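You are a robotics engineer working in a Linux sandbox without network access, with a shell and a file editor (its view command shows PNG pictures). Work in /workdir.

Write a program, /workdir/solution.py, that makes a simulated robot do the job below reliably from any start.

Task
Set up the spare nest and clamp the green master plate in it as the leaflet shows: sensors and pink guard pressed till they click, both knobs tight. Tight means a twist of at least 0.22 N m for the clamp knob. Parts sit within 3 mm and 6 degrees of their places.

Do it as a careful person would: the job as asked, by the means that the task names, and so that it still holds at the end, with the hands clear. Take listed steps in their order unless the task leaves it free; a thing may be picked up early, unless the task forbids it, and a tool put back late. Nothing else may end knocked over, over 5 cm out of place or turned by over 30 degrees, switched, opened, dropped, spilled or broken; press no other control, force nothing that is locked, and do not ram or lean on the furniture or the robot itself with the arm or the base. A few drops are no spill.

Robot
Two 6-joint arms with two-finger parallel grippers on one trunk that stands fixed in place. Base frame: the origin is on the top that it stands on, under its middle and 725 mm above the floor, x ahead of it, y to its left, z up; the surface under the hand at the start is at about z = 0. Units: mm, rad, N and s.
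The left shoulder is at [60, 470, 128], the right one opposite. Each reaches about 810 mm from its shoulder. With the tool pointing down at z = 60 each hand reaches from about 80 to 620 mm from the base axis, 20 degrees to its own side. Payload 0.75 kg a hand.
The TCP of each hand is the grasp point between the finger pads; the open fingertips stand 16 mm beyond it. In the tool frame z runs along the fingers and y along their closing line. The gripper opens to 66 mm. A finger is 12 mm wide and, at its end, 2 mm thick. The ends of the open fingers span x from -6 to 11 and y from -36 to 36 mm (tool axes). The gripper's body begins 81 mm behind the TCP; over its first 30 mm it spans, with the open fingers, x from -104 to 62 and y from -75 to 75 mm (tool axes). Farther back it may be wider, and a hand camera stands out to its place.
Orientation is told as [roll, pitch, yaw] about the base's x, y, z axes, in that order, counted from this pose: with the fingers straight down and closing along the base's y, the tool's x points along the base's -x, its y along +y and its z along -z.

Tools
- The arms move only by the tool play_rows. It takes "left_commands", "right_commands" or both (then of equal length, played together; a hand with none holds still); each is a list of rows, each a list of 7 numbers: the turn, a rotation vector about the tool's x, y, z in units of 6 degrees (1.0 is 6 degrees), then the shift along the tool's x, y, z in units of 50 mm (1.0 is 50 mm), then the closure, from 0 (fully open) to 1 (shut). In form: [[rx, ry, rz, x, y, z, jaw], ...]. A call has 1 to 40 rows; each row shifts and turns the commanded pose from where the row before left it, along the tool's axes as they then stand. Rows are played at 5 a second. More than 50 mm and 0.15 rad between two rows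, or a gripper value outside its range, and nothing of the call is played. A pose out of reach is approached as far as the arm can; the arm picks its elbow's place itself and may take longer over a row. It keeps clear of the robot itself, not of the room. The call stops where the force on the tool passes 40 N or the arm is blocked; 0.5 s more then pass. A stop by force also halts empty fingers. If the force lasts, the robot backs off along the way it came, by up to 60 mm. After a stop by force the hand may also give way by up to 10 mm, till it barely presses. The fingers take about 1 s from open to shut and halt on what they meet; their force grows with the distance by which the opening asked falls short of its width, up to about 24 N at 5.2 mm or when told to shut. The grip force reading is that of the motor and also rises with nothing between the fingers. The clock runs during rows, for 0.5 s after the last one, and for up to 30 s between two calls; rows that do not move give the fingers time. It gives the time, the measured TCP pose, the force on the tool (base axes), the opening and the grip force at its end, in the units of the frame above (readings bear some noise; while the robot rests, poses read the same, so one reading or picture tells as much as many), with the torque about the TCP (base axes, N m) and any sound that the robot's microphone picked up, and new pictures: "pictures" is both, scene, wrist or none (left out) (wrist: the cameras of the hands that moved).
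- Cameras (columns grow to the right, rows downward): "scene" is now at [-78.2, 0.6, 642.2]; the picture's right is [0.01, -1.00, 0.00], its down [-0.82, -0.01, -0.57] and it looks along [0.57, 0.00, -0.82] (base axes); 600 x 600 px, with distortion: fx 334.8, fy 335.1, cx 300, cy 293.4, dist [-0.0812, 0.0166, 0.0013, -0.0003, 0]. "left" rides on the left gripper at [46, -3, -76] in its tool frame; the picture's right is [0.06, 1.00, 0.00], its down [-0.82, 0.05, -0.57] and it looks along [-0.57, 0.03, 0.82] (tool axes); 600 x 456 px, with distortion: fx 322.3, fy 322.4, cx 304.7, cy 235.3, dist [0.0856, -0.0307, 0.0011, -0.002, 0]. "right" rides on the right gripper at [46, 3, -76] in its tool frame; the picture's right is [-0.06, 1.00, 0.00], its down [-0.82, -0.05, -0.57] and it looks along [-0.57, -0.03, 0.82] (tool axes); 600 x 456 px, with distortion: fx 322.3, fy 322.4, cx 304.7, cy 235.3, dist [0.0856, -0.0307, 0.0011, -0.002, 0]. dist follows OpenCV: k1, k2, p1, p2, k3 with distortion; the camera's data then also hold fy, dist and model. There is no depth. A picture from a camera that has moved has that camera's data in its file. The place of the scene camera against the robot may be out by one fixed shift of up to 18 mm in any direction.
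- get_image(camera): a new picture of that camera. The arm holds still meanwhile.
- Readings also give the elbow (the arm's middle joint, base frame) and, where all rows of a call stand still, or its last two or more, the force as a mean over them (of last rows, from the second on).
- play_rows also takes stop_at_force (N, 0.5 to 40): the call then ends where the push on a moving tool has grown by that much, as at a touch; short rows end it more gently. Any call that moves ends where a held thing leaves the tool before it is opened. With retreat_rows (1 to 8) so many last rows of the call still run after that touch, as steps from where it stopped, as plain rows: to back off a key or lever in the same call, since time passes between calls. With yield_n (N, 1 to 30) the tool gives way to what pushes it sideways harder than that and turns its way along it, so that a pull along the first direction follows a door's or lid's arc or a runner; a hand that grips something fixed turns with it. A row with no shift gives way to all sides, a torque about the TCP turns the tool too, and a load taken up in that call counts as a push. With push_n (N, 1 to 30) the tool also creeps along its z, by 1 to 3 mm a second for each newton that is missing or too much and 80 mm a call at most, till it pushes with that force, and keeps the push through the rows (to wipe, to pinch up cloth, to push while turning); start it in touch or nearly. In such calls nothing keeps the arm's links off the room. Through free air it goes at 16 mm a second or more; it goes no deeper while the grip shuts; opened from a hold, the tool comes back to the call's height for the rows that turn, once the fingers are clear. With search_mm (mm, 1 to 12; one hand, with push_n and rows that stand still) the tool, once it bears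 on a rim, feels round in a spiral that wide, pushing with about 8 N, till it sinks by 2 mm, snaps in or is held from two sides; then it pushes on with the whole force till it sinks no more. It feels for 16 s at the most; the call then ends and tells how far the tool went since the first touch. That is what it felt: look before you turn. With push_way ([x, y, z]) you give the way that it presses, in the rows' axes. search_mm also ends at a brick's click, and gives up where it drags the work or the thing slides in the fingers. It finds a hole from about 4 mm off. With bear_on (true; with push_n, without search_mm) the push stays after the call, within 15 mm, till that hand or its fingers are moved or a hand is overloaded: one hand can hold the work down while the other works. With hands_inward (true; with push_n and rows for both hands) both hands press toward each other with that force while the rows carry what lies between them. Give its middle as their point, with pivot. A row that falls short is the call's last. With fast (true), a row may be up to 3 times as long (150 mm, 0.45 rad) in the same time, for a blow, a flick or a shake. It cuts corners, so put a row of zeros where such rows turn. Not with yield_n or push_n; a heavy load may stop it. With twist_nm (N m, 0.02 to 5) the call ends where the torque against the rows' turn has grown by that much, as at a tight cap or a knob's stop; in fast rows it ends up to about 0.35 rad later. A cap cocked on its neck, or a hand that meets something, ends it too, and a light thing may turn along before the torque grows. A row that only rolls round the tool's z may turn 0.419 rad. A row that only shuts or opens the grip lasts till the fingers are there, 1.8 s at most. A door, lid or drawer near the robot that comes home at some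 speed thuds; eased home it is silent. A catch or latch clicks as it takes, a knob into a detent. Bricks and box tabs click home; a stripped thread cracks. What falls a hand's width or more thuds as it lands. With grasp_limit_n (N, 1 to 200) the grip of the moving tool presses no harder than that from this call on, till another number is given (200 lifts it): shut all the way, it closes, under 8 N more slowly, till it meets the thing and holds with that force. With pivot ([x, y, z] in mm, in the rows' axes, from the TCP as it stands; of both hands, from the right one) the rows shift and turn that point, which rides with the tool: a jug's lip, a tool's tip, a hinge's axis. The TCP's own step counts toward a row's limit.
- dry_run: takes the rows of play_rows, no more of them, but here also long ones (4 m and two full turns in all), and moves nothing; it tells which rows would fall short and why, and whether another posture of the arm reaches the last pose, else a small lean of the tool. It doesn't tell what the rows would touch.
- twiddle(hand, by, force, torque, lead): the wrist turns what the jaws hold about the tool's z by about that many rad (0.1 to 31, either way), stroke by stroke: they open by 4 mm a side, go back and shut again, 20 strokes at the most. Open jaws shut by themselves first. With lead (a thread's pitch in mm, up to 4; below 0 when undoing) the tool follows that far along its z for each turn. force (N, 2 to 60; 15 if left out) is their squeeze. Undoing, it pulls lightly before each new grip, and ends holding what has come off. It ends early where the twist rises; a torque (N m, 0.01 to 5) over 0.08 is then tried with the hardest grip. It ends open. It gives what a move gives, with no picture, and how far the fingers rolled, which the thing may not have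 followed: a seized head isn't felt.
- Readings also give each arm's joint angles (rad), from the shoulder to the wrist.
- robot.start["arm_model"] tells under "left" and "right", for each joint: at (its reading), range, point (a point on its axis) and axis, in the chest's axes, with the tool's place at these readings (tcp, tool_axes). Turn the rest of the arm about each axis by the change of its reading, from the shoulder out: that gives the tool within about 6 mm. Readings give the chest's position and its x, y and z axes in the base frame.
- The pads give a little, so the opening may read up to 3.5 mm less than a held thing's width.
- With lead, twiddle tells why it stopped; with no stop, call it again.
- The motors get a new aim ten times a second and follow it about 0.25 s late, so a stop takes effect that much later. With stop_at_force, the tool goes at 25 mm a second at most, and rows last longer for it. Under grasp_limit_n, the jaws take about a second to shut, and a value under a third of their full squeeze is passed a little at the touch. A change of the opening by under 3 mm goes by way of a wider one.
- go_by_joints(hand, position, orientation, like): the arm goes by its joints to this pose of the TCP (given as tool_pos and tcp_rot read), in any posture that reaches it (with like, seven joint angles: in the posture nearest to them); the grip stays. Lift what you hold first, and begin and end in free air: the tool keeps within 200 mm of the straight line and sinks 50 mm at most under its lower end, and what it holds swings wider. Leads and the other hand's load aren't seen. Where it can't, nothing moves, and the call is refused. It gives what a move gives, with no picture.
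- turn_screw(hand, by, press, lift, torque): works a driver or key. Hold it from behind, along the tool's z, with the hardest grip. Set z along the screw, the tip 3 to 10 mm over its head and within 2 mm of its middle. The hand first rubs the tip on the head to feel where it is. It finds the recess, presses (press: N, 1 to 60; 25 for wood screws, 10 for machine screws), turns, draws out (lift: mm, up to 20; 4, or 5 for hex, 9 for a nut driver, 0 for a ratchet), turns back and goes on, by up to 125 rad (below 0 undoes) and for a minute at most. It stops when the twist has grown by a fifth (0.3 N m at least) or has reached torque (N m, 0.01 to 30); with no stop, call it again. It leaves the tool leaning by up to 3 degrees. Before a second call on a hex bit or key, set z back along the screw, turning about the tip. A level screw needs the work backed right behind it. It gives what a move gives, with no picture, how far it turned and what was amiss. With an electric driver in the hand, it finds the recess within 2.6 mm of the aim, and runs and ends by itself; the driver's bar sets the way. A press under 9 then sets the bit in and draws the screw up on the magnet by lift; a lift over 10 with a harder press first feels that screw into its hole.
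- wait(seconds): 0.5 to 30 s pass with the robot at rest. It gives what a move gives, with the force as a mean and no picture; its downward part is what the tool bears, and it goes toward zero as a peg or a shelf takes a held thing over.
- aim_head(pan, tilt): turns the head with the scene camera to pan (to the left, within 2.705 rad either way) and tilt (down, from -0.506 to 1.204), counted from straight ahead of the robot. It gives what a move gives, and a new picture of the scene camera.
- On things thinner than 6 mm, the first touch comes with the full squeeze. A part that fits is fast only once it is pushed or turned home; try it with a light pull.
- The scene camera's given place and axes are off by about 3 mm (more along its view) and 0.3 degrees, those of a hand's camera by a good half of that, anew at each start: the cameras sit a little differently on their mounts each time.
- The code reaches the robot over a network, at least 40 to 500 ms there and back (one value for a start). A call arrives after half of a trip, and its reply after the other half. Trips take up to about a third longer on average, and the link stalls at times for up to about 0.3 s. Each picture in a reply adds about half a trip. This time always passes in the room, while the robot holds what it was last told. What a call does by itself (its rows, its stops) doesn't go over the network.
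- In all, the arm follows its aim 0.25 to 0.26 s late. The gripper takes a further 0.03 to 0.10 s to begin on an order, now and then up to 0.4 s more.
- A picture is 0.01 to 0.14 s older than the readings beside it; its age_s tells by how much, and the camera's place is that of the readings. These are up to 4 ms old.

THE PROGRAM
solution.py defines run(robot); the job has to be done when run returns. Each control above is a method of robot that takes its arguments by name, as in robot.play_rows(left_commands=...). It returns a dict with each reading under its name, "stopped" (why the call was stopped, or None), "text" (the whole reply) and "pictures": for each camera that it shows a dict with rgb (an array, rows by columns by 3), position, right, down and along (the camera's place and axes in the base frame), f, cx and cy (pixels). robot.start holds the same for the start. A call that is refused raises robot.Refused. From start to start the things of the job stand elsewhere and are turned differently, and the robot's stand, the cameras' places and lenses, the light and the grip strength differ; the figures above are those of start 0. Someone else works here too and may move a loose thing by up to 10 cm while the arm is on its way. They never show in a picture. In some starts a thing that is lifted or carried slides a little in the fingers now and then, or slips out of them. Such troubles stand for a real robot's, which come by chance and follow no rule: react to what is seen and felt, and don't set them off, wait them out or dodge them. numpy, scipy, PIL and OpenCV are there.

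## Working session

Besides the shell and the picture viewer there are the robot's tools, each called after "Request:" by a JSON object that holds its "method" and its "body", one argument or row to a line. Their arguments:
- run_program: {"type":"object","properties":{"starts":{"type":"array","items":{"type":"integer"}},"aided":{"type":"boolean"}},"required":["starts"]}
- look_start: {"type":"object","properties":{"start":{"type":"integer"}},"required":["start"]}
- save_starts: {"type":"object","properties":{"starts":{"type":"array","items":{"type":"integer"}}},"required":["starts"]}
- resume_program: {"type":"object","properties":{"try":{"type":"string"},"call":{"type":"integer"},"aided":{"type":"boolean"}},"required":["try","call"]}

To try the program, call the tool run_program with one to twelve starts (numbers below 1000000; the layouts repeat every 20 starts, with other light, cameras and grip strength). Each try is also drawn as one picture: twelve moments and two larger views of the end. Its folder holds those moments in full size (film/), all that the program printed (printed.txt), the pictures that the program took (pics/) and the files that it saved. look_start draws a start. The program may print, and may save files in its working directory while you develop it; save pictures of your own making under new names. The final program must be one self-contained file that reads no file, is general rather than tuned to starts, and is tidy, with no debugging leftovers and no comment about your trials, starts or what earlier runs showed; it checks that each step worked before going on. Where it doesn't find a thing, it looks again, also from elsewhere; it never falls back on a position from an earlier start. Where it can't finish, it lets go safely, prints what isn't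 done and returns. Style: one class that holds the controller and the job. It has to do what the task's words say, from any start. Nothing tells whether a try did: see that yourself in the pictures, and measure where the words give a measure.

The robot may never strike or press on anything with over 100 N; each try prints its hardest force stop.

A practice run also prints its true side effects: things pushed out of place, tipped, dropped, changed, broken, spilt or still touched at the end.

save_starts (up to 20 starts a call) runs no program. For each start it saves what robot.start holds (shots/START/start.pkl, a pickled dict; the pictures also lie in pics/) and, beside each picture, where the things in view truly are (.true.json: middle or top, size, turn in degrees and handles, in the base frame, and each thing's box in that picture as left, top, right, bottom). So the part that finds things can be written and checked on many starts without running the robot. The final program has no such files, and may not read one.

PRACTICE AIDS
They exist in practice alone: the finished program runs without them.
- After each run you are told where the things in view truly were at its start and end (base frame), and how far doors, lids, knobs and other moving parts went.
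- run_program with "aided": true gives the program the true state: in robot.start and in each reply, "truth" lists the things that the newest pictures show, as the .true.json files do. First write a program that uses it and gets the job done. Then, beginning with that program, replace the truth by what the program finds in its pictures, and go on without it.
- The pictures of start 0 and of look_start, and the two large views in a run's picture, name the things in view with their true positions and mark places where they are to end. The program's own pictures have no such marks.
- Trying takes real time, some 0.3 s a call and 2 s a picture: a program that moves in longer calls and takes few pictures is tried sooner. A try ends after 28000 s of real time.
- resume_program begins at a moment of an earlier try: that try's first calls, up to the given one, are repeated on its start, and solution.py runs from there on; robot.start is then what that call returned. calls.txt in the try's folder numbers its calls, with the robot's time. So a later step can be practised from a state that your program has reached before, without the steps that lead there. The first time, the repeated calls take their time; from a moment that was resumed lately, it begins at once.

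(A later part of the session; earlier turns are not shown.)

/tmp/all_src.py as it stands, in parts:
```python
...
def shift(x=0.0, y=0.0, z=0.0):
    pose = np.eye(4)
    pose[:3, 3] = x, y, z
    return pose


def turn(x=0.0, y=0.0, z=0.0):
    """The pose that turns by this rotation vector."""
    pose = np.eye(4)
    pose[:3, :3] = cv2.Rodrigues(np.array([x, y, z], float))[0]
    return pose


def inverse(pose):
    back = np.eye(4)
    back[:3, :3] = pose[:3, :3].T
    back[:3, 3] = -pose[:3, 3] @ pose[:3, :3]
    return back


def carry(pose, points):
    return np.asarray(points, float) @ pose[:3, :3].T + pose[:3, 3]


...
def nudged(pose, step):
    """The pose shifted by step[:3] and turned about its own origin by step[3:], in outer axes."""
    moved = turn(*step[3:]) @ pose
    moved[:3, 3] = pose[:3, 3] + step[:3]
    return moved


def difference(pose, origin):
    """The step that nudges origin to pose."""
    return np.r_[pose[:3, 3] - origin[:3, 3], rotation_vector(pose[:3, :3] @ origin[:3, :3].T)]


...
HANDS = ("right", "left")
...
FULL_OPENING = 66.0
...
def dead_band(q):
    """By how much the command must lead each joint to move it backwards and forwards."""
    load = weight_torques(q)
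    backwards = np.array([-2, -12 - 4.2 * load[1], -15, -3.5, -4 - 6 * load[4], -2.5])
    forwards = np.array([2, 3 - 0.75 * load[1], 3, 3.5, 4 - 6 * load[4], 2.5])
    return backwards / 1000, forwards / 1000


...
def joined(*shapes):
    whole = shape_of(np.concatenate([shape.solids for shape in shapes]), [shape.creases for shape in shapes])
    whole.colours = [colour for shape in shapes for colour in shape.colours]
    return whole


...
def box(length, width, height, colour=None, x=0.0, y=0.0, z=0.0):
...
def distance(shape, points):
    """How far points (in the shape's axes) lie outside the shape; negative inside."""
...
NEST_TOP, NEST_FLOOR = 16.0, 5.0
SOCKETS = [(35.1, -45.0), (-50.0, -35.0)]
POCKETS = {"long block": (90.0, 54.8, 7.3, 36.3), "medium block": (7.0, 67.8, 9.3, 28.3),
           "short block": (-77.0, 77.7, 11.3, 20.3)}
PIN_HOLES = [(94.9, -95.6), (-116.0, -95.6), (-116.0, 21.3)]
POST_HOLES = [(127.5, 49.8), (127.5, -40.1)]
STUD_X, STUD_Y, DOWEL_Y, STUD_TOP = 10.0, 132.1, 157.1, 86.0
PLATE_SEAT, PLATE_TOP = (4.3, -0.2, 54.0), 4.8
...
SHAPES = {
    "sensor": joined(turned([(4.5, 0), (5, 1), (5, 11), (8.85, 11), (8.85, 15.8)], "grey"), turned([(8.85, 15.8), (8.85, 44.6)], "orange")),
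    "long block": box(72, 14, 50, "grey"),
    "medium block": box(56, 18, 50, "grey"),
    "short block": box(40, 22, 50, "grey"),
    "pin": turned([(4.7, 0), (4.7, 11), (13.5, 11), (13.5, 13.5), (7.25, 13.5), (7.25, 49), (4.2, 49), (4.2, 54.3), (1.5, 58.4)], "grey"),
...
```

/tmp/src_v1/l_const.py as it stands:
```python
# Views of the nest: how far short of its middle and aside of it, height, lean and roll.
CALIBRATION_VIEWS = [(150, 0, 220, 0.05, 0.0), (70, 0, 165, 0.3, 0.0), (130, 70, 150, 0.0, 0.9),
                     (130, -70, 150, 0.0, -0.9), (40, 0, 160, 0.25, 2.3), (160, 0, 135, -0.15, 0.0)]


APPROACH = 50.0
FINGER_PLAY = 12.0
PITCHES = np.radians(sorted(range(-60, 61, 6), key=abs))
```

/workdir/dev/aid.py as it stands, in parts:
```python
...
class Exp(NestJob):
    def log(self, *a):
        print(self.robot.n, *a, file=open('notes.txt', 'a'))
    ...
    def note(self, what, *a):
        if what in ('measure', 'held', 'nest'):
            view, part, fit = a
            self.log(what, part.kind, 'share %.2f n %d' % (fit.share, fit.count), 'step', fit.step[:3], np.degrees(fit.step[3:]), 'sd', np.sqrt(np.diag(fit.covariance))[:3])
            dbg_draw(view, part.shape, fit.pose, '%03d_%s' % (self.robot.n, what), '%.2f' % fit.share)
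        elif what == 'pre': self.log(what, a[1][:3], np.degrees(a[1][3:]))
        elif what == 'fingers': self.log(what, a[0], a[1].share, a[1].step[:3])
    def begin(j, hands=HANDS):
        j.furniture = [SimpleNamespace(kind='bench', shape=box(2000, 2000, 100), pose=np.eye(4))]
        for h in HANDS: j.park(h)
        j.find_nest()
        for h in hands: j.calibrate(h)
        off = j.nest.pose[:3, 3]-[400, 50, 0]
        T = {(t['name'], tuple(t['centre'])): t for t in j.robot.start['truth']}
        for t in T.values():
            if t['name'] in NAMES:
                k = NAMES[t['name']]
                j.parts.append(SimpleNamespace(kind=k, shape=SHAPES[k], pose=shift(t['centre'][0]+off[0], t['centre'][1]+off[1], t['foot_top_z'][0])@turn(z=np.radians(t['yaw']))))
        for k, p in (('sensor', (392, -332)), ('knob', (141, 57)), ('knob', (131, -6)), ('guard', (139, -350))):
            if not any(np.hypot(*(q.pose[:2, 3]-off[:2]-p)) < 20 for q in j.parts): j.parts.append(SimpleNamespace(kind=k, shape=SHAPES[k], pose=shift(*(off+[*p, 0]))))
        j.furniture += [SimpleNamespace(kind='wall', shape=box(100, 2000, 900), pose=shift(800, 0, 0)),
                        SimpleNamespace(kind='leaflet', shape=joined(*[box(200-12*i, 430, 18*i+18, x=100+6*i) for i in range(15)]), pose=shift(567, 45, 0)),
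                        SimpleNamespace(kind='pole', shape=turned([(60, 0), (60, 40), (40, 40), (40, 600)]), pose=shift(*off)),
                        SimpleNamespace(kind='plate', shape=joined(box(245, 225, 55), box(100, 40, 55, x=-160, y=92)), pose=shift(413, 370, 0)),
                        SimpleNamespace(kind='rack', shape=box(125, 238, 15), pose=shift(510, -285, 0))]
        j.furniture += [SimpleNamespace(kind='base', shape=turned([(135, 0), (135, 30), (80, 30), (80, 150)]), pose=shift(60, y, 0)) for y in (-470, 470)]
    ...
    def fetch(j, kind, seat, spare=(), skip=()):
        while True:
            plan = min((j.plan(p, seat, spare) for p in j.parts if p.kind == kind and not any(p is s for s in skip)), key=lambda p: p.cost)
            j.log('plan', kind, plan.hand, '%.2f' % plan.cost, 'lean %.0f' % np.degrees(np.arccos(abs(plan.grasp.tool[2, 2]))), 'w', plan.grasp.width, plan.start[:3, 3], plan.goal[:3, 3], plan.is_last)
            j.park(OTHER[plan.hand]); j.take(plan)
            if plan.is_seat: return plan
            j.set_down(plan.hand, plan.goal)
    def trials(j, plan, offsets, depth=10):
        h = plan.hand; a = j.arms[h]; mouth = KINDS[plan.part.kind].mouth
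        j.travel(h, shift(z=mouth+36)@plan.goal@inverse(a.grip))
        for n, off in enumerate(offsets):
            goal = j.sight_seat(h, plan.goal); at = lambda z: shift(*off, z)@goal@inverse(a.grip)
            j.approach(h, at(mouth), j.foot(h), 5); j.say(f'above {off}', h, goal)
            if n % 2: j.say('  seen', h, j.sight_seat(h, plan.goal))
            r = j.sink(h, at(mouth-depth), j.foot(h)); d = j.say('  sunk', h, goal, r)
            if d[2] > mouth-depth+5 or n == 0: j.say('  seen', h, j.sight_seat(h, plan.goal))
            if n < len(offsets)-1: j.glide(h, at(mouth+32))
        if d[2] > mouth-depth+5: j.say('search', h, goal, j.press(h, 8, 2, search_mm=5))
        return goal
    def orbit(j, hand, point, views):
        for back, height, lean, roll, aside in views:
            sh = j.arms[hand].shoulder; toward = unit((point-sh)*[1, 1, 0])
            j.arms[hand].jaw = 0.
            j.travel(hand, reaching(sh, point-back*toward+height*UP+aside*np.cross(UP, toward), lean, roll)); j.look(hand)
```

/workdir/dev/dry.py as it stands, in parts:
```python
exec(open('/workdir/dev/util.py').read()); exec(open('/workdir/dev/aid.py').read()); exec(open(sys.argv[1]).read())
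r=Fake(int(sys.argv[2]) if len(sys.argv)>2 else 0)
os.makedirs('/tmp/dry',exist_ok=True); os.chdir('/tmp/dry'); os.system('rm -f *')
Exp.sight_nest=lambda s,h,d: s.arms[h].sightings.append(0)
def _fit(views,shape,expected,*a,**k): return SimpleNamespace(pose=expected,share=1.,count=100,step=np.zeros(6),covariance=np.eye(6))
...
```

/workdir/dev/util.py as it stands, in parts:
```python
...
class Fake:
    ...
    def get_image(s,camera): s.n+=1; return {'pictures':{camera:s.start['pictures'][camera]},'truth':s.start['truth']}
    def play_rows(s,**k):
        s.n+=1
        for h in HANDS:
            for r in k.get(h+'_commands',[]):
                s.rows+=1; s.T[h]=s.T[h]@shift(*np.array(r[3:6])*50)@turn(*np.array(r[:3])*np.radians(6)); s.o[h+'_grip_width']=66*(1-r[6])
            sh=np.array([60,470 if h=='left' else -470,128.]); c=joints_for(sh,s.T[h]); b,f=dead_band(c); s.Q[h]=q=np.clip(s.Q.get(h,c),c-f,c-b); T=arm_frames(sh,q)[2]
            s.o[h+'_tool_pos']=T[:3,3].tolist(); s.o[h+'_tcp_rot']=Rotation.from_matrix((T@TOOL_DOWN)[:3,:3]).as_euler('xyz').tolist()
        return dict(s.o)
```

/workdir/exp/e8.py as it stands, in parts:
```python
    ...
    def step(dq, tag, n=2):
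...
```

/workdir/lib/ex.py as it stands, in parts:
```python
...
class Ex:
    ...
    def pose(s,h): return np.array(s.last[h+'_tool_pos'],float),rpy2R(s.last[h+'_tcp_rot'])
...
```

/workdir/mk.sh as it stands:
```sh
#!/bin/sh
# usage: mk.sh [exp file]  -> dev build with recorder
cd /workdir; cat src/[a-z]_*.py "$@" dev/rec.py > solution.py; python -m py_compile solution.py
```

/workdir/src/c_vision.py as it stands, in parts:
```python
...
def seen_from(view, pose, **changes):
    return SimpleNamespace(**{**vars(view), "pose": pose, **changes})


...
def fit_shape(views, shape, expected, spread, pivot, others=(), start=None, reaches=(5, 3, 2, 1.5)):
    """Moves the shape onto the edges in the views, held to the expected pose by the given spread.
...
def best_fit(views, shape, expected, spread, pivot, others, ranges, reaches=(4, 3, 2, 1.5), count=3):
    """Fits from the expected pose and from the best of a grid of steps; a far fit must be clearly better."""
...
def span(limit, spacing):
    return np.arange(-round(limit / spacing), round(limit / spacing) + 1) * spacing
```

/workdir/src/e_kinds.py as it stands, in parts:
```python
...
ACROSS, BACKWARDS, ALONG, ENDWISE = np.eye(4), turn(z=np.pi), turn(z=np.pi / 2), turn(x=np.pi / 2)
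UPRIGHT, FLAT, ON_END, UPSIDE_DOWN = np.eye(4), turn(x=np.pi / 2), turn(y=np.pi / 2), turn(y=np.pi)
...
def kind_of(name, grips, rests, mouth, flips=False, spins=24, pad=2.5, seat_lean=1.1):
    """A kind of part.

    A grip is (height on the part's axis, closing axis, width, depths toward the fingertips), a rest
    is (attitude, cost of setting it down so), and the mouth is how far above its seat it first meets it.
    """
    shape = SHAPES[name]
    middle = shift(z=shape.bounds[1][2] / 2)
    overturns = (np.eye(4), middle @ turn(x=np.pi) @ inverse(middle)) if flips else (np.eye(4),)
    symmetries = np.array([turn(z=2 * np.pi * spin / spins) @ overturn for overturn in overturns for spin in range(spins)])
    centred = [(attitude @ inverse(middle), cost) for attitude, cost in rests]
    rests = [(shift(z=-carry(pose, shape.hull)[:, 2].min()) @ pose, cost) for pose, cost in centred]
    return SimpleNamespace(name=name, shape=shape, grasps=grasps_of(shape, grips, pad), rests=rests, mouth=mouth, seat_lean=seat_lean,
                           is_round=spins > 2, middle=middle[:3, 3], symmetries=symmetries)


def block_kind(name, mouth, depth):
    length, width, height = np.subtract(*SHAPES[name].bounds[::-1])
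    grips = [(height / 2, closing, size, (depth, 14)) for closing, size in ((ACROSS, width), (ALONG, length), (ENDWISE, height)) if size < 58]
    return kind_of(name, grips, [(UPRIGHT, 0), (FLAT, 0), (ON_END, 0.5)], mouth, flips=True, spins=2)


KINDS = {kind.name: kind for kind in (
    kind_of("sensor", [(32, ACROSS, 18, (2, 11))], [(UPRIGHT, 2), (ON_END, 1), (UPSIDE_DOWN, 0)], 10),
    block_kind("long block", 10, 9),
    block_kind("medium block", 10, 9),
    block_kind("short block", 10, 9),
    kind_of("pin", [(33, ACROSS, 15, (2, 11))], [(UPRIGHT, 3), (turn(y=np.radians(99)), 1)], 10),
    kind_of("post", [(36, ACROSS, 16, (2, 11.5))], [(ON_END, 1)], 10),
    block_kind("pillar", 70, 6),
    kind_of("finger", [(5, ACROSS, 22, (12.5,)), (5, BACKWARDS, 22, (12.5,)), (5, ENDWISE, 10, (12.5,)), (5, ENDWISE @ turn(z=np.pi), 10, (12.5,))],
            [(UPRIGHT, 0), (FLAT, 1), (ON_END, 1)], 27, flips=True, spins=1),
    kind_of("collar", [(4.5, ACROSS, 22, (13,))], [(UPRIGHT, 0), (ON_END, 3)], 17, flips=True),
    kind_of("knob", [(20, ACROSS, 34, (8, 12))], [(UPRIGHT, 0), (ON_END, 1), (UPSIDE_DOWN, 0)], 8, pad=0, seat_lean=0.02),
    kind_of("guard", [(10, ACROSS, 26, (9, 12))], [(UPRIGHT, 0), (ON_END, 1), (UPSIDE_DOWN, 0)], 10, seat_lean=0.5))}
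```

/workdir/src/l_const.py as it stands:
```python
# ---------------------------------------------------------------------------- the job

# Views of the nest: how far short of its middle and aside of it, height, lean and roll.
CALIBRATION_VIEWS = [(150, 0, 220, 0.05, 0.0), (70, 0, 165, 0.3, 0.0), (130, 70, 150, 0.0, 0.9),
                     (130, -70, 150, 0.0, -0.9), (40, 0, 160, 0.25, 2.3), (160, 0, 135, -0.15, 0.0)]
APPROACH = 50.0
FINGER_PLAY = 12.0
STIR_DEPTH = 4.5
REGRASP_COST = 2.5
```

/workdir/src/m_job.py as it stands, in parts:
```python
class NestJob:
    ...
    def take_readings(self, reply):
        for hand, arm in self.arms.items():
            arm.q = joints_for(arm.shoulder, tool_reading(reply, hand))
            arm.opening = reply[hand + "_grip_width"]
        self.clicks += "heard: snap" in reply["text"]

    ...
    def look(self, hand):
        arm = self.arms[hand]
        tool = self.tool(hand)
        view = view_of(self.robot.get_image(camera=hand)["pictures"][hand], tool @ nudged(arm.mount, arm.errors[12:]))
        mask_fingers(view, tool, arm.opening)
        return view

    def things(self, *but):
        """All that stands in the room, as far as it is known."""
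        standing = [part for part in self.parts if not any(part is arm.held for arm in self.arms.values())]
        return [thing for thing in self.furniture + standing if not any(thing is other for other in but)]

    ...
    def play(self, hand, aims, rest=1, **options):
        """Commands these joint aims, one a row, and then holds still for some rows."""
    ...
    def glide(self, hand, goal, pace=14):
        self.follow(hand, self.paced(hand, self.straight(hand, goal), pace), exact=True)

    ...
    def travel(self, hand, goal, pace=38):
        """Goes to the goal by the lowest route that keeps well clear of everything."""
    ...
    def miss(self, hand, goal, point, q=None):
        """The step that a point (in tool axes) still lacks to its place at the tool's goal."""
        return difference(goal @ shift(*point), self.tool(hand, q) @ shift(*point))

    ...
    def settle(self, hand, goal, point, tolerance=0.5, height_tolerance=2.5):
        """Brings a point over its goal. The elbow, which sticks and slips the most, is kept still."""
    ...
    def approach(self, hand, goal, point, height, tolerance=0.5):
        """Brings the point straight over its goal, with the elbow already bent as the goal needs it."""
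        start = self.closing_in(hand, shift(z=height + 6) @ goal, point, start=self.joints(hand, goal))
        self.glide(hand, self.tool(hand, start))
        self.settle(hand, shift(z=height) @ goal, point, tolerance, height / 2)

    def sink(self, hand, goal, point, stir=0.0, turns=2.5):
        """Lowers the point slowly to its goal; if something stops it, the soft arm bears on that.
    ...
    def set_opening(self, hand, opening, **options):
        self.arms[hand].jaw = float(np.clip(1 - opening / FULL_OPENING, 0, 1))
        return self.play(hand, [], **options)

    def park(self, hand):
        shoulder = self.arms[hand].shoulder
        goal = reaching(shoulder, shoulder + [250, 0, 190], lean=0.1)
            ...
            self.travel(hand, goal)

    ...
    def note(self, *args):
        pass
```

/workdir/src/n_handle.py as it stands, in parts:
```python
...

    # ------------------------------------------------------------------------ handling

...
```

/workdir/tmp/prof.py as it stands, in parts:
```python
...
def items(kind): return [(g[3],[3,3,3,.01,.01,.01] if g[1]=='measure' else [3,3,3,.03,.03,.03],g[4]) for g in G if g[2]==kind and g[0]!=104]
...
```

```bash
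cd /workdir && python - <<'EOF'
s=open('src/m_job.py').read()
s=s.replace('''"heard: snap" in reply["text"]''','''any(sound in str(reply.get("heard")) for sound in ("snap", "click"))''')
open('src/m_job.py','w').write(s)

s=open('src/e_kinds.py').read()
a=s.index('def block_kind')
s=s[:a]+'''def block_kind(name, mouth, depth):
    length, width, height = np.subtract(*SHAPES[name].bounds[::-1])
    grips = [(height / 2, closing, size, (depth, 14)) for closing, size in ((ACROSS, width), (ALONG, length), (ENDWISE, height)) if size < 58]
    return kind_of(name, grips, [(UPRIGHT, 0), (FLAT, 1), (ON_END, 1.5)], mouth, flips=True, spins=2)


KINDS = {kind.name: kind for kind in (
    kind_of("sensor", [(32, ACROSS, 18, (2, 11))], [(UPRIGHT, 2), (ON_END, 1), (UPSIDE_DOWN, 0)], 11),
    block_kind("long block", 12, 9),
    block_kind("medium block", 12, 9),
    block_kind("short block", 12, 9),
    kind_of("pin", [(33, ACROSS, 15, (2, 11))], [(UPRIGHT, 3), (turn(y=np.radians(104)), 1)], 11),
    kind_of("post", [(36, ACROSS, 16, (2, 11.5))], [(ON_END, 1)], 11),
    block_kind("pillar", 70, 6),
    kind_of("plate", [(PLATE_TOP + 6, closing, 8, (13,)) for closing in (ALONG, ALONG @ BACKWARDS)], [(UPRIGHT, 0)], 10,
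            spins=1, seat_lean=0.05),
    kind_of("finger", [(5, closing @ spin, width, (12.5,)) for closing, width in ((ACROSS, 22), (ENDWISE, 10)) for spin in (ACROSS, BACKWARDS)],
            [(UPRIGHT, 0), (FLAT, 1), (ON_END, 1)], 27, flips=True, spins=1),
    kind_of("collar", [(4.5, ACROSS, 22, (13,))], [(UPRIGHT, 0), (ON_END, 3)], 17, flips=True),
    kind_of("knob", [(19, ACROSS, 34, (9, 12))], [(UPRIGHT, 0), (ON_END, 1), (UPSIDE_DOWN, 0)], 8, pad=0, seat_lean=0.02),
    kind_of("guard", [(11, ACROSS, 24, (9, 12))], [(UPRIGHT, 0), (ON_END, 1), (UPSIDE_DOWN, 0)], 8, seat_lean=0.5))}


def leaflet_steps():
    """The leaflet's steps in their order, each a list of kinds of parts with their seats in the nest's axes."""
    clamps = [shift(STUD_X, side * STUD_Y) @ turn(z=side * np.pi / 2) for side in (-1, 1)]
    return [[("sensor", shift(x, y, NEST_FLOOR)) for x, y in SOCKETS],
            [(name, shift(x, y, NEST_FLOOR - 1) @ ALONG) for name, (x, y, _, _) in POCKETS.items()],
            [("pin", shift(x, y, NEST_FLOOR)) for x, y in PIN_HOLES],
            [("post", shift(x, y, NEST_FLOOR)) for x, y in POST_HOLES],
            [("pillar", clamp @ shift(x=12.5, z=NEST_TOP)) for clamp in clamps],
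            [("plate", shift(*PLATE_SEAT))],
            [("finger", clamp @ shift(z=59)) for clamp in clamps],
            [("collar", clamp @ shift(z=69)) for clamp in clamps],
            [("knob", clamp @ shift(z=78)) for clamp in clamps],
            [("guard", shift(*PLATE_SEAT) @ shift(z=PLATE_TOP + 2))]]


'''
open('src/e_kinds.py','w').write(s)

s=open('src/n_handle.py').read()
a=s.index('    # ------------------------------------------------------------------------ handling')
s=s[:a]+'''    # ------------------------------------------------------------------------ measuring

    def around(self, point, *but):
        """The things that could hide something at this point."""
        held = [SimpleNamespace(shape=arm.held.shape, pose=self.tool(hand) @ arm.grip) for hand, arm in self.arms.items() if arm.held]
        near = [thing for thing in self.things(*but) if distance(thing.shape, carry(inverse(thing.pose), point)) < 120]
        return held + near

    def measure(self, view, part, reach):
        """Refits a standing part that lies within reach of where it is thought to be."""
        kind = KINDS[part.kind]
        middle = carry(part.pose, kind.middle)
        turns = 0 if kind.is_round else span(0.02 * reach, 0.05)
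        shifts = span(reach, max(reach / 12, 0.7))
        spread = [20, 20, 1.0, 0.004, 0.004, 0.001 if kind.is_round else 0.3]
        fit = best_fit([view], part.shape, part.pose, spread, middle, self.around(middle, part), (shifts, shifts, 0, 0, 0, turns))
        self.note('measure', view, part, fit)
        return fit

    def measure_held(self, hand, view):
        """Refits the held part, which can slide and pitch between the pads."""
        arm = self.arms[hand]
        in_tool = seen_from(view, inverse(self.tool(hand)) @ view.pose)
        spread, ranges = [1.0, 0.2, 1.0, 0.004, 0.03, 0.004], (span(6, 1), 0, span(8, 1), 0, span(0.3, 0.03), 0)
        if arm.held.kind == "plate":
            spread, ranges = [1.0, 0.5, 1.0, 0.03, 0.03, 0.05], (0, 0, span(3, 1), span(0.12, 0.02), span(0.12, 0.02), span(0.16, 0.02))
        fit = best_fit([in_tool], arm.held.shape, arm.grip, spread, PADS, (), ranges)
        if np.abs(fit.step / spread).max() > 2:
            fit = fit_shape([in_tool], arm.held.shape, fit.pose, spread, PADS)
        self.note('held', in_tool, arm.held, fit)
        if fit.share > 0.4:
            arm.grip = fit.pose

    def seen_seat(self, view, seat):
        """Where the seat is by this view's measure of the nest or, for the guard, of the plate."""
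        bearer = next((part for part in self.parts if part.kind == "plate"), None) if seat.kind == "guard" else self.nest
        point, shifts = seat.pose[:3, 3], span(5, 1)
        fit = best_fit([view], bearer.shape, bearer.pose, [1.5] * 3 + [0.004] * 3, point, self.around(point, bearer),
                       (shifts, shifts, shifts, 0, 0, 0), count=2)
        self.note('nest', view, bearer, fit)
        return fit.pose @ inverse(bearer.pose) if fit.share > 0.5 and fit.count > 25 else np.eye(4)

    # ------------------------------------------------------------------------ handling

    def take(self, plan):
        part, hand, arm = plan.part, plan.hand, self.arms[plan.hand]
        part.pose = plan.start
        arm.jaw = 0.0
        self.travel(hand, shift(z=APPROACH) @ part.pose @ plan.grasp.tool)
        part.pose = self.measure(self.look(hand), part, 15).pose
        arm.jaw = 1 - min((plan.grasp.width + FINGER_PLAY) / FULL_OPENING, 1)
        goal = part.pose @ plan.grasp.tool
        self.approach(hand, goal, PADS, 8, 1.5)
        self.sink(hand, goal, PADS)
        self.settle(hand, goal, PADS, 1.5, 1.6)
        self.note('pre', hand, self.miss(hand, goal, PADS))
        self.set_opening(hand, 0, rest=2)
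        slid = difference(inverse(self.tool(hand) @ shift(*PADS)) @ goal @ shift(*PADS), np.eye(4)) * [1, 0, 1, 0, 1, 0]
        arm.held, arm.grip = part, nudged(shift(*PADS), slid) @ inverse(plan.grasp.tool @ shift(*PADS))
        self.lift(hand)
        self.measure_held(hand, self.look(hand))

    def lift(self, hand, height=APPROACH):
        self.glide(hand, shift(z=height) @ self.tool(hand), pace=20)

    def foot(self, hand):
        """The middle of the held part's lower end, in tool axes."""
        arm = self.arms[hand]
        ends = carry(arm.grip, [[0, 0, 0], 2 * KINDS[arm.held.kind].middle])
        return ends[np.argmin(carry(self.tool(hand), ends)[:, 2])]

    def press(self, hand, force, rows=5, **options):
        """Lets the tool creep straight down till it pushes with this force."""
        arm = self.arms[hand]
        reply = self.play(hand, [], rest=rows, push_n=force, push_way=(-self.tool(hand)[2, :3]).tolist(), **options)
        arm.aim = arm.q + np.mean(dead_band(arm.q), 0)
        return reply

    def release(self, hand):
        arm = self.arms[hand]
        arm.held.pose = self.tool(hand) @ arm.grip
        self.set_opening(hand, arm.opening + FINGER_PLAY, rest=2)
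        arm.held = None
        self.lift(hand)

    def set_down(self, hand, goal):
        arm = self.arms[hand]
        tool = goal @ inverse(arm.grip)
        point = carry(arm.grip, KINDS[arm.held.kind].middle)
        self.travel(hand, shift(z=35) @ tool)
        self.glide(hand, shift(z=9) @ tool)
        self.sink(hand, shift(z=-3) @ tool, point)
        part = arm.held
        self.release(hand)
        part.pose = goal

    # ------------------------------------------------------------------------ seating

    def insert(self, hand, seat, goal):
        """Feels the held part into its seat; goal is the seat's pose as this grip needs it."""
        arm, mouth = self.arms[hand], KINDS[seat.kind].mouth
        self.travel(hand, shift(z=mouth + 36) @ goal @ inverse(arm.grip))
        for attempt in range(5):
            view = self.look(hand)
            self.measure_held(hand, view)
            tool, foot = self.seen_seat(view, seat) @ goal @ inverse(arm.grip), self.foot(hand)
            self.approach(hand, shift(z=mouth) @ tool, foot, 5, 0.8)
            self.note('at', 'above', hand, tool, foot)
            self.sink(hand, shift(z=mouth - 6) @ tool, foot, stir=2 + 0.5 * attempt)
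            self.note('at', 'stirred', hand, tool, foot)
            if -self.miss(hand, tool, foot)[2] < mouth - 2.5 and self.push_home(hand, tool, foot):
                return
            self.lift(hand, mouth + 32 + self.miss(hand, tool, foot)[2])
        raise RuntimeError(f"the {seat.kind} did not go into its seat")

    def push_home(self, hand, tool, foot):
        """Lowers a part that has entered its seat as far as it goes; tells whether that is all the way."""
        stalls = 0
        while stalls < 2:
            height = -self.miss(hand, tool, foot)[2]
            if height > 30 and not stalls:
                self.sink(hand, shift(z=height - 16) @ tool, foot, stir=1.0, turns=1)
            else:
                self.sink(hand, shift(z=max(height - 14, -3)) @ tool, foot, stir=1.0 + stalls, turns=1 + stalls)
            self.note('at', 'pushed', hand, tool, foot)
            lower = -self.miss(hand, tool, foot)[2]
            if lower < 2.0:
                return True
            stalls += lower > height - 5
        return False
'''
open('src/n_handle.py','w').write(s)
s=open('src/l_const.py').read()
s=s.replace("REGRASP_COST","PADS = np.array([2.5, 0.0, 11.0])\nREGRASP_COST")
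open('src/l_const.py','w').write(s)

s=open('dev/aid.py').read()
s=s.replace("""'step', fit.step[:3], np.degrees(fit.step[3:]), 'sd', np.sqrt(np.diag(fit.covariance))[:3])""","""'step', fit.step[:3], np.degrees(fit.step[3:]))""")
s=s.replace("""        elif what == 'fingers'""","""        elif what == 'at':
            d = -self.miss(*a[1:]); self.log('  ', a[0], d[:3], np.degrees(d[3:]))
        elif what == 'fingers'""")
s=s.replace("""('knob', (141, 57)), ('knob', (131, -6)), ('guard', (139, -350)))""","""('knob', (157, 56)), ('knob', (144, -7)), ('guard', (149, -353)))""")
s=s.replace("""                        SimpleNamespace(kind='plate', shape=joined(box(245, 225, 55), box(100, 40, 55, x=-160, y=92)), pose=shift(413, 370, 0)),
""","""                        SimpleNamespace(kind='rails', shape=box(200, 160, 36), pose=shift(410, 370, 0)),
""")
s=s.replace("""        j.furniture += [SimpleNamespace(kind='wall'""","""        j.parts.append(SimpleNamespace(kind='plate', shape=SHAPES['plate'], pose=shift(*(off+[415, 380, 40]))))
        j.steps = [[SimpleNamespace(kind=k, pose=j.nest.pose@p, part=None) for k, p in step] for step in leaflet_steps()]
        j.furniture += [SimpleNamespace(kind='wall'""")
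a=s.index("    def trials"); b=s.index("    def orbit")
s=s[:a]+s[b:]
open('dev/aid.py','w').write(s)
EOF
cat > exp/e11.py <<'EOF'

def run(robot):
    which = int(os.environ.get('WHICH') or os.getcwd().split('start')[-1])//20
    j = Exp(robot); j.begin(('right',) if which in (0, 3, 4) else HANDS)
    done = []
    def txt(r): return ' | '.join(l for l in r['text'].split('\n') if not l.startswith(('left', 'chest', 'head', 'time', 'right_el', 'right_joint ')))
    def hover(h, seat, goal):
        view = j.look(h); j.measure_held(h, view)
        return j.seen_seat(view, seat)@goal@inverse(j.arms[h].grip), j.foot(h)
    def tried(step, n, offs=()):
        seat = j.steps[step][n]
        try:
            plan = j.fetch(seat.kind, seat.pose, skip=done); h = plan.hand; a = j.arms[h]; mouth = KINDS[seat.kind].mouth
            if offs or seat.kind == 'knob': j.travel(h, shift(z=mouth+36)@plan.goal@inverse(a.grip))
            for off in offs:
                tool, foot = hover(h, seat, plan.goal); t = shift(*off)@tool
                j.approach(h, shift(z=mouth)@t, foot, 5, 0.8); j.note('at', f'TRIAL {off}', h, tool, foot)
                j.sink(h, shift(z=mouth-6)@t, foot, stir=2.5); j.note('at', 'stirred', h, tool, foot)
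                j.lift(h, mouth+32+j.miss(h, tool, foot)[2])
            if seat.kind == 'knob':
                tool, foot = hover(h, seat, plan.goal)
                j.approach(h, shift(z=mouth)@tool, foot, 5, 0.5); j.note('at', 'above', h, tool, foot)
                j.sink(h, shift(z=mouth-5)@tool, foot); j.note('at', 'sunk', h, tool, foot); j.look(h)
                for by in (3, 10, 31, 31):
                    q = a.q; r = robot.twiddle(hand=h, by=by, force=15, torque=0.3, lead=1.25); j.take_readings(r); a.aim = a.aim+a.q-q
                    j.note('at', 'twiddled', h, tool, foot); j.log(txt(r)); j.log([t for t in robot.get_image(camera=h)['truth'] if 'knob' in t['name']])
                a.jaw = 1-a.opening/66
            else: j.insert(h, seat, plan.goal)
            if seat.kind in ('sensor', 'guard'):
                tool, foot = plan.goal@inverse(a.grip), j.foot(h); j.note('at', 'before', h, tool, foot)
                r = j.press(h, 12, 8); j.note('at', 'pressed', h, tool, foot); j.log(r.get('heard'))
            j.release(h); plan.part.pose = plan.goal; j.measure(j.look(h), plan.part, 3); done.append(plan.part)
        except RuntimeError as e:
            j.log('FAILED', e)
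            for h, a in j.arms.items():
                if a.held: j.parts = [p for p in j.parts if p is not a.held]; a.held = None; j.set_opening(h, 66)
    O = [(2, 0), (0, 2), (-2, 0), (0, -2), (2.2, 2.2), (-2.2, -2.2)]
    if which == 0:
        for s in (4, 6, 7, 8): tried(s, 0)
    if which == 1:
        for s, n in ((1, 0), (1, 1), (1, 2), (2, 0), (2, 1), (2, 2), (5, 0), (9, 0)): tried(s, n)
    if which == 2:
        for n in (1, 0): tried(1, n, O)
    if which == 3:
        for s, n in ((0, 1), (2, 1), (3, 1)): tried(s, n, O)
    if which == 4:
        for s in (4, 6, 7): tried(s, 0, O[:5])
        tried(8, 0)
    for h in HANDS: j.park(h)
    robot.get_image(camera='scene')
EOF
python - <<'EOF'
s=open('/workdir/dev/dry.py').read()
s=s.replace("Exp.sight_nest=lambda s,h,d: s.arms[h].sightings.append(0)","Exp.sight_nest=lambda s,h,v,d: s.arms[h].sightings.append(0); Exp.fit_errors=lambda *a:0")
open('/workdir/dev/dry.py','w').write(s)
s=open('/workdir/dev/util.py').read()
s=s.replace("    def play_rows(s,**k):","    def twiddle(s,**k): return s.play_rows()\n    def play_rows(s,**k):")
open('/workdir/dev/util.py','w').write(s)
EOF
for w in 0 20; do WHICH=$w python dev/dry.py exp/e11.py 2>&1 | grep -v "pre \|pushed\|above\|stirred\|twiddled\|stopped\|\[\]" | cut -c1-170 | tail -32; done
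```

```text
15 fingers right 1.0 [0. 0. 0.]
16 plan pillar right 1.61 lean 15 w 24.0 [ 196.59 -133.92    0.  ] [423.23 -99.54  16.  ] True
36 plan finger right 0.37 lean 0 w 22 [ 105.59 -133.92   10.  ] [423.26 -87.04  69.  ] True
54 plan collar right 0.33 lean 0 w 22 [ 518.59 -504.92    9.  ] [423.26 -87.04  78.  ] True
71 plan knob right 0.51 lean 0 w 34 [157.59 -11.92   0.  ] [423.26 -87.04  78.  ] True
84    sunk [ 0.07 -0.01  2.91] [-0.33  0.29  0.  ]
86 right_tool_pos: [253.7, -333.6, 368.1] | right_tcp_rot: [-0.007, 0.003, -0.002] | right_contact_force: [0.3, 0.7, -0.6] | right_torque: [-0.01, 0.0
88 right_tool_pos: [253.7, -333.6, 368.1] | right_tcp_rot: [-0.007, 0.003, -0.002] | right_contact_force: [0.3, 0.7, -0.6] | right_torque: [-0.01, 0.0
90 right_tool_pos: [253.7, -333.6, 368.1] | right_tcp_rot: [-0.007, 0.003, -0.002] | right_contact_force: [0.3, 0.7, -0.6] | right_torque: [-0.01, 0.0
92 right_tool_pos: [253.7, -333.6, 368.1] | right_tcp_rot: [-0.007, 0.003, -0.002] | right_contact_force: [0.3, 0.7, -0.6] | right_torque: [-0.01, 0.0
calls 98 rows 610 cpu 13.586217164993286
/tmp/all_src.py:1001: RuntimeWarning: divide by zero encountered in divide
  yaws = [0] if kind.is_round and abs(rest[2, 2]) > 0.9 else np.arange(12) * 2 * np.pi / 12 / min(len(kind.symmetries) // 2, 2 - kind.is_round)
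/tmp/all_src.py:1001: RuntimeWarning: invalid value encountered in divide
  yaws = [0] if kind.is_round and abs(rest[2, 2]) > 0.9 else np.arange(12) * 2 * np.pi / 12 / min(len(kind.symmetries) // 2, 2 - kind.is_round)
15 fingers right 1.0 [0. 0. 0.]
28 fingers left 1.0 [0. 0. 0.]
29 plan long block right 3.28 lean 5 w 14.0 [ 335.59 -227.92    0.  ] [110.  90.   0.] False
42 plan long block left 0.57 lean 10 w 14.0 [110.  90.  50.] [503.73  99.66  54.  ] True
60 plan medium block right 3.27 lean 0 w 18.0 [ 299.59 -477.92   50.  ] [110.  90.  50.] False
74 plan medium block left 0.43 lean 5 w 18.0 [110.  90.  50.] [420.76 112.86  54.  ] True
92 plan short block right 3.36 lean 25 w 22.0 [ 632.59 -434.92    0.  ] [336.78 122.97   4.  ] True
110 plan pin right 0.99 lean 15 w 15 [ 248.59 -107.92    0.  ] [508.25 -50.75   5.  ] True
127 plan pin right 0.23 lean 0 w 15 [ 289.59 -392.92    0.  ] [297.36 -50.23   5.  ] True
144 plan pin right 0.49 lean 10 w 15 [ 342.59 -307.92    0.  ] [297.64  66.67   5.  ] True
161 plan plate left 0.49 lean 0 w 8 [428.59 375.08  40.  ] [417.89  44.87  54.  ] True
179 plan guard right 2.54 lean 20 w 24 [ 162.59 -357.92    0.  ] [417.89  44.87  60.8 ] True
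194    before [-0.41 -0.35 -3.21] [-0.68  0.53  0.  ]
195    pressed [-0.41 -0.35 -3.21] [-0.68  0.53  0.  ]
195 None
calls 200 rows 1421 cpu 27.598193883895874
```

```bash
cd /workdir && python - <<'EOF'
s=open('src/n_handle.py').read()
s=s.replace("np.arange(12) * 2 * np.pi / 12 / min(len(kind.symmetries) // 2, 2 - kind.is_round)","np.arange(12) * np.pi / (12 if kind.spins == 2 else 6)")
open('src/n_handle.py','w').write(s)
s=open('src/e_kinds.py').read()
s=s.replace("is_round=spins > 2,","spins=spins, is_round=spins > 2,")
open('src/e_kinds.py','w').write(s)
EOF
./mk.sh dev/aid.py exp/e11.py
```

```text
(no output)
```

Request:
{"method": "run_program", "body": {
  "starts": [0,20,40,60,80],
  "aided": true
}}

```text
start 0: the program ran to its end; ended at 287 s after 109 calls; force stops 0; side effects: none; picture: runs/015_start0/film.png
truly, at the start (base frame, mm): nest pin middle [276.0, -388.0, 29.0], turned 64.0 degrees; nest pin middle [235.0, -103.0, 29.0], turned 138.0 degrees; nest pin middle [329.0, -303.0, 29.0], turned 164.0 degrees; guide post middle [533.0, -311.0, 41.0], turned -90.0 degrees; guide post middle [533.0, -369.0, 41.0], turned -90.0 degrees; long rest block middle [322.0, -223.0, 25.0], turned 94.0 degrees; medium rest block middle [286.0, -473.0, 25.0], turned 49.0 degrees; short rest block middle [619.0, -430.0, 25.0], turned -171.0 degrees; clamp pillar middle [183.0, -129.0, 22.0], turned 99.0 degrees; clamp finger middle [92.0, -129.0, 5.0], turned -132.0 degrees; brass collar middle [505.0, -500.0, 5.0], turned -103.0 degrees; clamp pillar middle [191.0, 154.0, 22.0], turned 174.0 degrees; clamp finger middle [119.0, -275.0, 5.0], turned 72.0 degrees; brass collar middle [667.0, -221.0, 5.0], turned 161.0 degrees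; green master plate middle [366.0, 380.0, 48.0], turned -90.0 degrees; orange sensor middle [326.0, -403.0, 23.0], turned -132.0 degrees
truly, at the end (base frame, mm): nest pin middle [276.0, -388.0, 29.0], turned 64.0 degrees; nest pin middle [235.0, -103.0, 29.0], turned 138.0 degrees; nest pin middle [329.0, -303.0, 29.0], turned 164.0 degrees; guide post middle [533.0, -311.0, 41.0], turned -90.0 degrees; guide post middle [533.0, -369.0, 41.0], turned -90.0 degrees; long rest block middle [322.0, -223.0, 25.0], turned 94.0 degrees; medium rest block middle [286.0, -473.0, 25.0], turned 49.0 degrees; short rest block middle [619.0, -430.0, 25.0], turned -171.0 degrees; clamp pillar middle [410.0, -94.0, 38.0], turned 90.0 degrees; clamp finger middle [411.0, -84.0, 64.0], turned -91.0 degrees; brass collar middle [410.0, -82.0, 74.0], turned -46.0 degrees; clamp pillar middle [191.0, 154.0, 22.0], turned 174.0 degrees; clamp finger middle [119.0, -275.0, 5.0], turned 72.0 degrees; brass collar middle [667.0, -221.0, 5.0], turned 161.0 degrees; green master plate middle [366.0, 380.0, 48.0], turned -90.0 degrees; orange sensor middle [326.0, -403.0, 23.0], turned -132.0 degrees

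start 20: the program ran to its end; ended at 484 s after 234 calls; force stops 0; side effects: none; picture: runs/015_start20/film.png
truly, at the start (base frame, mm): nest pin middle [276.0, -388.0, 29.0], turned 64.0 degrees; nest pin middle [235.0, -103.0, 29.0], turned 138.0 degrees; nest pin middle [329.0, -303.0, 29.0], turned 164.0 degrees; guide post middle [533.0, -311.0, 41.0], turned -90.0 degrees; guide post middle [533.0, -369.0, 41.0], turned -90.0 degrees; long rest block middle [322.0, -223.0, 25.0], turned 94.0 degrees; medium rest block middle [286.0, -473.0, 25.0], turned 49.0 degrees; short rest block middle [619.0, -430.0, 25.0], turned -171.0 degrees; clamp pillar middle [183.0, -129.0, 22.0], turned 99.0 degrees; clamp finger middle [92.0, -129.0, 5.0], turned -132.0 degrees; brass collar middle [505.0, -500.0, 5.0], turned -103.0 degrees; clamp pillar middle [191.0, 154.0, 22.0], turned 174.0 degrees; clamp finger middle [119.0, -275.0, 5.0], turned 72.0 degrees; brass collar middle [667.0, -221.0, 5.0], turned 161.0 degrees; green master plate middle [366.0, 380.0, 48.0], turned -90.0 degrees; orange sensor middle [326.0, -403.0, 23.0], turned -132.0 degrees
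truly, at the end (base frame, mm): nest pin middle [284.0, -45.0, 34.0], turned 103.0 degrees; nest pin middle [284.0, 72.0, 34.0], turned -166.0 degrees; guide post middle [533.0, -311.0, 41.0], turned -90.0 degrees; guide post middle [533.0, -369.0, 41.0], turned -90.0 degrees; clamp pillar middle [183.0, -129.0, 22.0], turned 99.0 degrees; clamp finger middle [92.0, -129.0, 5.0], turned -132.0 degrees; brass collar middle [505.0, -500.0, 5.0], turned -103.0 degrees; clamp pillar middle [191.0, 154.0, 22.0], turned 174.0 degrees; clamp finger middle [119.0, -275.0, 5.0], turned 72.0 degrees; brass collar middle [667.0, -221.0, 5.0], turned 161.0 degrees; green master plate middle [355.0, 50.0, 62.0], turned -90.0 degrees; orange sensor middle [326.0, -403.0, 23.0], turned -132.0 degrees; orange sensor middle [392.0, -332.0, 23.0], turned 104.0 degrees; clamp knob middle [146.0, -7.0, 14.0], turned -102.0 degrees; clamp knob middle [160.0, 56.0, 14.0], turned -90.0 degrees; pink boss guard middle [149.0, -354.0, 11.0], turned 12.0 degrees

start 40: the program ran to its end; ended at 364 s after 175 calls; force stops 0; side effects: none; picture: runs/015_start40/film.png
truly, at the start (base frame, mm): nest pin middle [277.0, -388.0, 29.0], turned 64.0 degrees; nest pin middle [235.0, -103.0, 29.0], turned 138.0 degrees; nest pin middle [329.0, -303.0, 29.0], turned 164.0 degrees; guide post middle [533.0, -311.0, 41.0], turned -90.0 degrees; guide post middle [533.0, -369.0, 41.0], turned -90.0 degrees; long rest block middle [322.0, -222.0, 25.0], turned 94.0 degrees; medium rest block middle [286.0, -472.0, 25.0], turned 49.0 degrees; short rest block middle [619.0, -430.0, 25.0], turned -171.0 degrees; clamp pillar middle [183.0, -129.0, 22.0], turned 99.0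 degrees; clamp finger middle [92.0, -129.0, 5.0], turned -132.0 degrees; brass collar middle [505.0, -499.0, 5.0], turned -103.0 degrees; clamp pillar middle [191.0, 154.0, 22.0], turned 174.0 degrees; clamp finger middle [119.0, -275.0, 5.0], turned 72.0 degrees; brass collar middle [667.0, -221.0, 5.0], turned 161.0 degrees; green master plate middle [366.0, 380.0, 48.0], turned -90.0 degrees; orange sensor middle [327.0, -403.0, 23.0], turned -132.0 degrees
truly, at the end (base frame, mm): nest pin middle [277.0, -388.0, 29.0], turned 64.0 degrees; nest pin middle [235.0, -103.0, 29.0], turned 138.0 degrees; nest pin middle [329.0, -303.0, 29.0], turned 164.0 degrees; guide post middle [533.0, -311.0, 41.0], turned -90.0 degrees; guide post middle [533.0, -369.0, 41.0], turned -90.0 degrees; long rest block middle [490.0, 105.0, 29.0], turned 90.0 degrees; medium rest block middle [407.0, 118.0, 29.0], turned 90.0 degrees; short rest block middle [619.0, -430.0, 25.0], turned -171.0 degrees; clamp pillar middle [183.0, -129.0, 22.0], turned 99.0 degrees; clamp finger middle [92.0, -129.0, 5.0], turned -132.0 degrees; brass collar middle [505.0, -499.0, 5.0], turned -103.0 degrees; clamp pillar middle [184.0, 246.0, 22.0], turned -174.0 degrees; clamp finger middle [119.0, -275.0, 5.0], turned 72.0 degrees; brass collar middle [667.0, -221.0, 5.0], turned 161.0 degrees; green master plate middle [366.0, 380.0, 48.0], turned -90.0 degrees; orange sensor middle [327.0, -403.0, 23.0], turned -132.0 degrees

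start 60: the program ran to its end; ended at 423 s after 201 calls; force stops 0; side effects: none; picture: runs/015_start60/film.png
truly, at the start (base frame, mm): nest pin middle [277.0, -388.0, 29.0], turned 64.0 degrees; nest pin middle [235.0, -103.0, 29.0], turned 138.0 degrees; nest pin middle [329.0, -303.0, 29.0], turned 164.0 degrees; guide post middle [533.0, -311.0, 41.0], turned -90.0 degrees; guide post middle [533.0, -369.0, 41.0], turned -90.0 degrees; long rest block middle [322.0, -222.0, 25.0], turned 94.0 degrees; medium rest block middle [286.0, -472.0, 25.0], turned 49.0 degrees; short rest block middle [619.0, -430.0, 25.0], turned -171.0 degrees; clamp pillar middle [183.0, -129.0, 22.0], turned 99.0 degrees; clamp finger middle [92.0, -129.0, 5.0], turned -132.0 degrees; brass collar middle [505.0, -499.0, 5.0], turned -103.0 degrees; clamp pillar middle [191.0, 154.0, 22.0], turned 174.0 degrees; clamp finger middle [119.0, -275.0, 5.0], turned 72.0 degrees; brass collar middle [667.0, -221.0, 5.0], turned 161.0 degrees; green master plate middle [366.0, 380.0, 48.0], turned -90.0 degrees; orange sensor middle [327.0, -403.0, 23.0], turned -132.0 degrees
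truly, at the end (base frame, mm): nest pin middle [277.0, -388.0, 29.0], turned 64.0 degrees; nest pin middle [284.0, -45.0, 34.0], turned 138.0 degrees; nest pin middle [329.0, -303.0, 29.0], turned 164.0 degrees; guide post middle [533.0, -311.0, 41.0], turned -90.0 degrees; guide post middle [528.0, 10.0, 24.0], turned -46.0 degrees; long rest block middle [322.0, -222.0, 25.0], turned 94.0 degrees; medium rest block middle [286.0, -472.0, 25.0], turned 49.0 degrees; short rest block middle [619.0, -430.0, 25.0], turned -171.0 degrees; clamp pillar middle [183.0, -129.0, 22.0], turned 99.0 degrees; clamp finger middle [92.0, -129.0, 5.0], turned -132.0 degrees; brass collar middle [505.0, -499.0, 5.0], turned -103.0 degrees; clamp pillar middle [191.0, 154.0, 22.0], turned 174.0 degrees; clamp finger middle [119.0, -275.0, 5.0], turned 72.0 degrees; brass collar middle [667.0, -221.0, 5.0], turned 161.0 degrees; green master plate middle [366.0, 380.0, 48.0], turned -90.0 degrees; orange sensor middle [327.0, -403.0, 23.0], turned -132.0 degrees

start 80: the program ran to its end; ended at 475 s after 203 calls; force stops 0; side effects: none; picture: runs/015_start80/film.png
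truly, at the start (base frame, mm): nest pin middle [277.0, -388.0, 29.0], turned 64.0 degrees; nest pin middle [235.0, -103.0, 29.0], turned 138.0 degrees; nest pin middle [329.0, -303.0, 29.0], turned 164.0 degrees; guide post middle [533.0, -311.0, 41.0], turned -90.0 degrees; guide post middle [533.0, -369.0, 41.0], turned -90.0 degrees; long rest block middle [322.0, -222.0, 25.0], turned 94.0 degrees; medium rest block middle [286.0, -472.0, 25.0], turned 49.0 degrees; short rest block middle [619.0, -430.0, 25.0], turned -171.0 degrees; clamp pillar middle [183.0, -129.0, 22.0], turned 99.0 degrees; clamp finger middle [92.0, -129.0, 5.0], turned -132.0 degrees; brass collar middle [505.0, -499.0, 5.0], turned -103.0 degrees; clamp pillar middle [191.0, 154.0, 22.0], turned 174.0 degrees; clamp finger middle [119.0, -275.0, 5.0], turned 72.0 degrees; brass collar middle [667.0, -221.0, 5.0], turned 161.0 degrees; green master plate middle [366.0, 380.0, 48.0], turned -90.0 degrees; orange sensor middle [327.0, -403.0, 23.0], turned -132.0 degrees
truly, at the end (base frame, mm): nest pin middle [277.0, -388.0, 29.0], turned 64.0 degrees; nest pin middle [235.0, -103.0, 29.0], turned 138.0 degrees; nest pin middle [329.0, -303.0, 29.0], turned 164.0 degrees; guide post middle [533.0, -311.0, 41.0], turned -90.0 degrees; guide post middle [533.0, -369.0, 41.0], turned -90.0 degrees; long rest block middle [322.0, -222.0, 25.0], turned 94.0 degrees; medium rest block middle [286.0, -472.0, 25.0], turned 49.0 degrees; short rest block middle [619.0, -430.0, 25.0], turned -171.0 degrees; clamp pillar middle [410.0, -94.0, 38.0], turned 90.0 degrees; clamp finger middle [410.0, -83.0, 64.0], turned -90.0 degrees; brass collar middle [410.0, -82.0, 74.0], turned -46.0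 degrees; clamp pillar middle [191.0, 154.0, 22.0], turned 174.0 degrees; clamp finger middle [119.0, -275.0, 5.0], turned 72.0 degrees; brass collar middle [667.0, -221.0, 5.0], turned 161.0 degrees; green master plate middle [366.0, 380.0, 48.0], turned -90.0 degrees; orange sensor middle [327.0, -403.0, 23.0], turned -132.0 degrees
```

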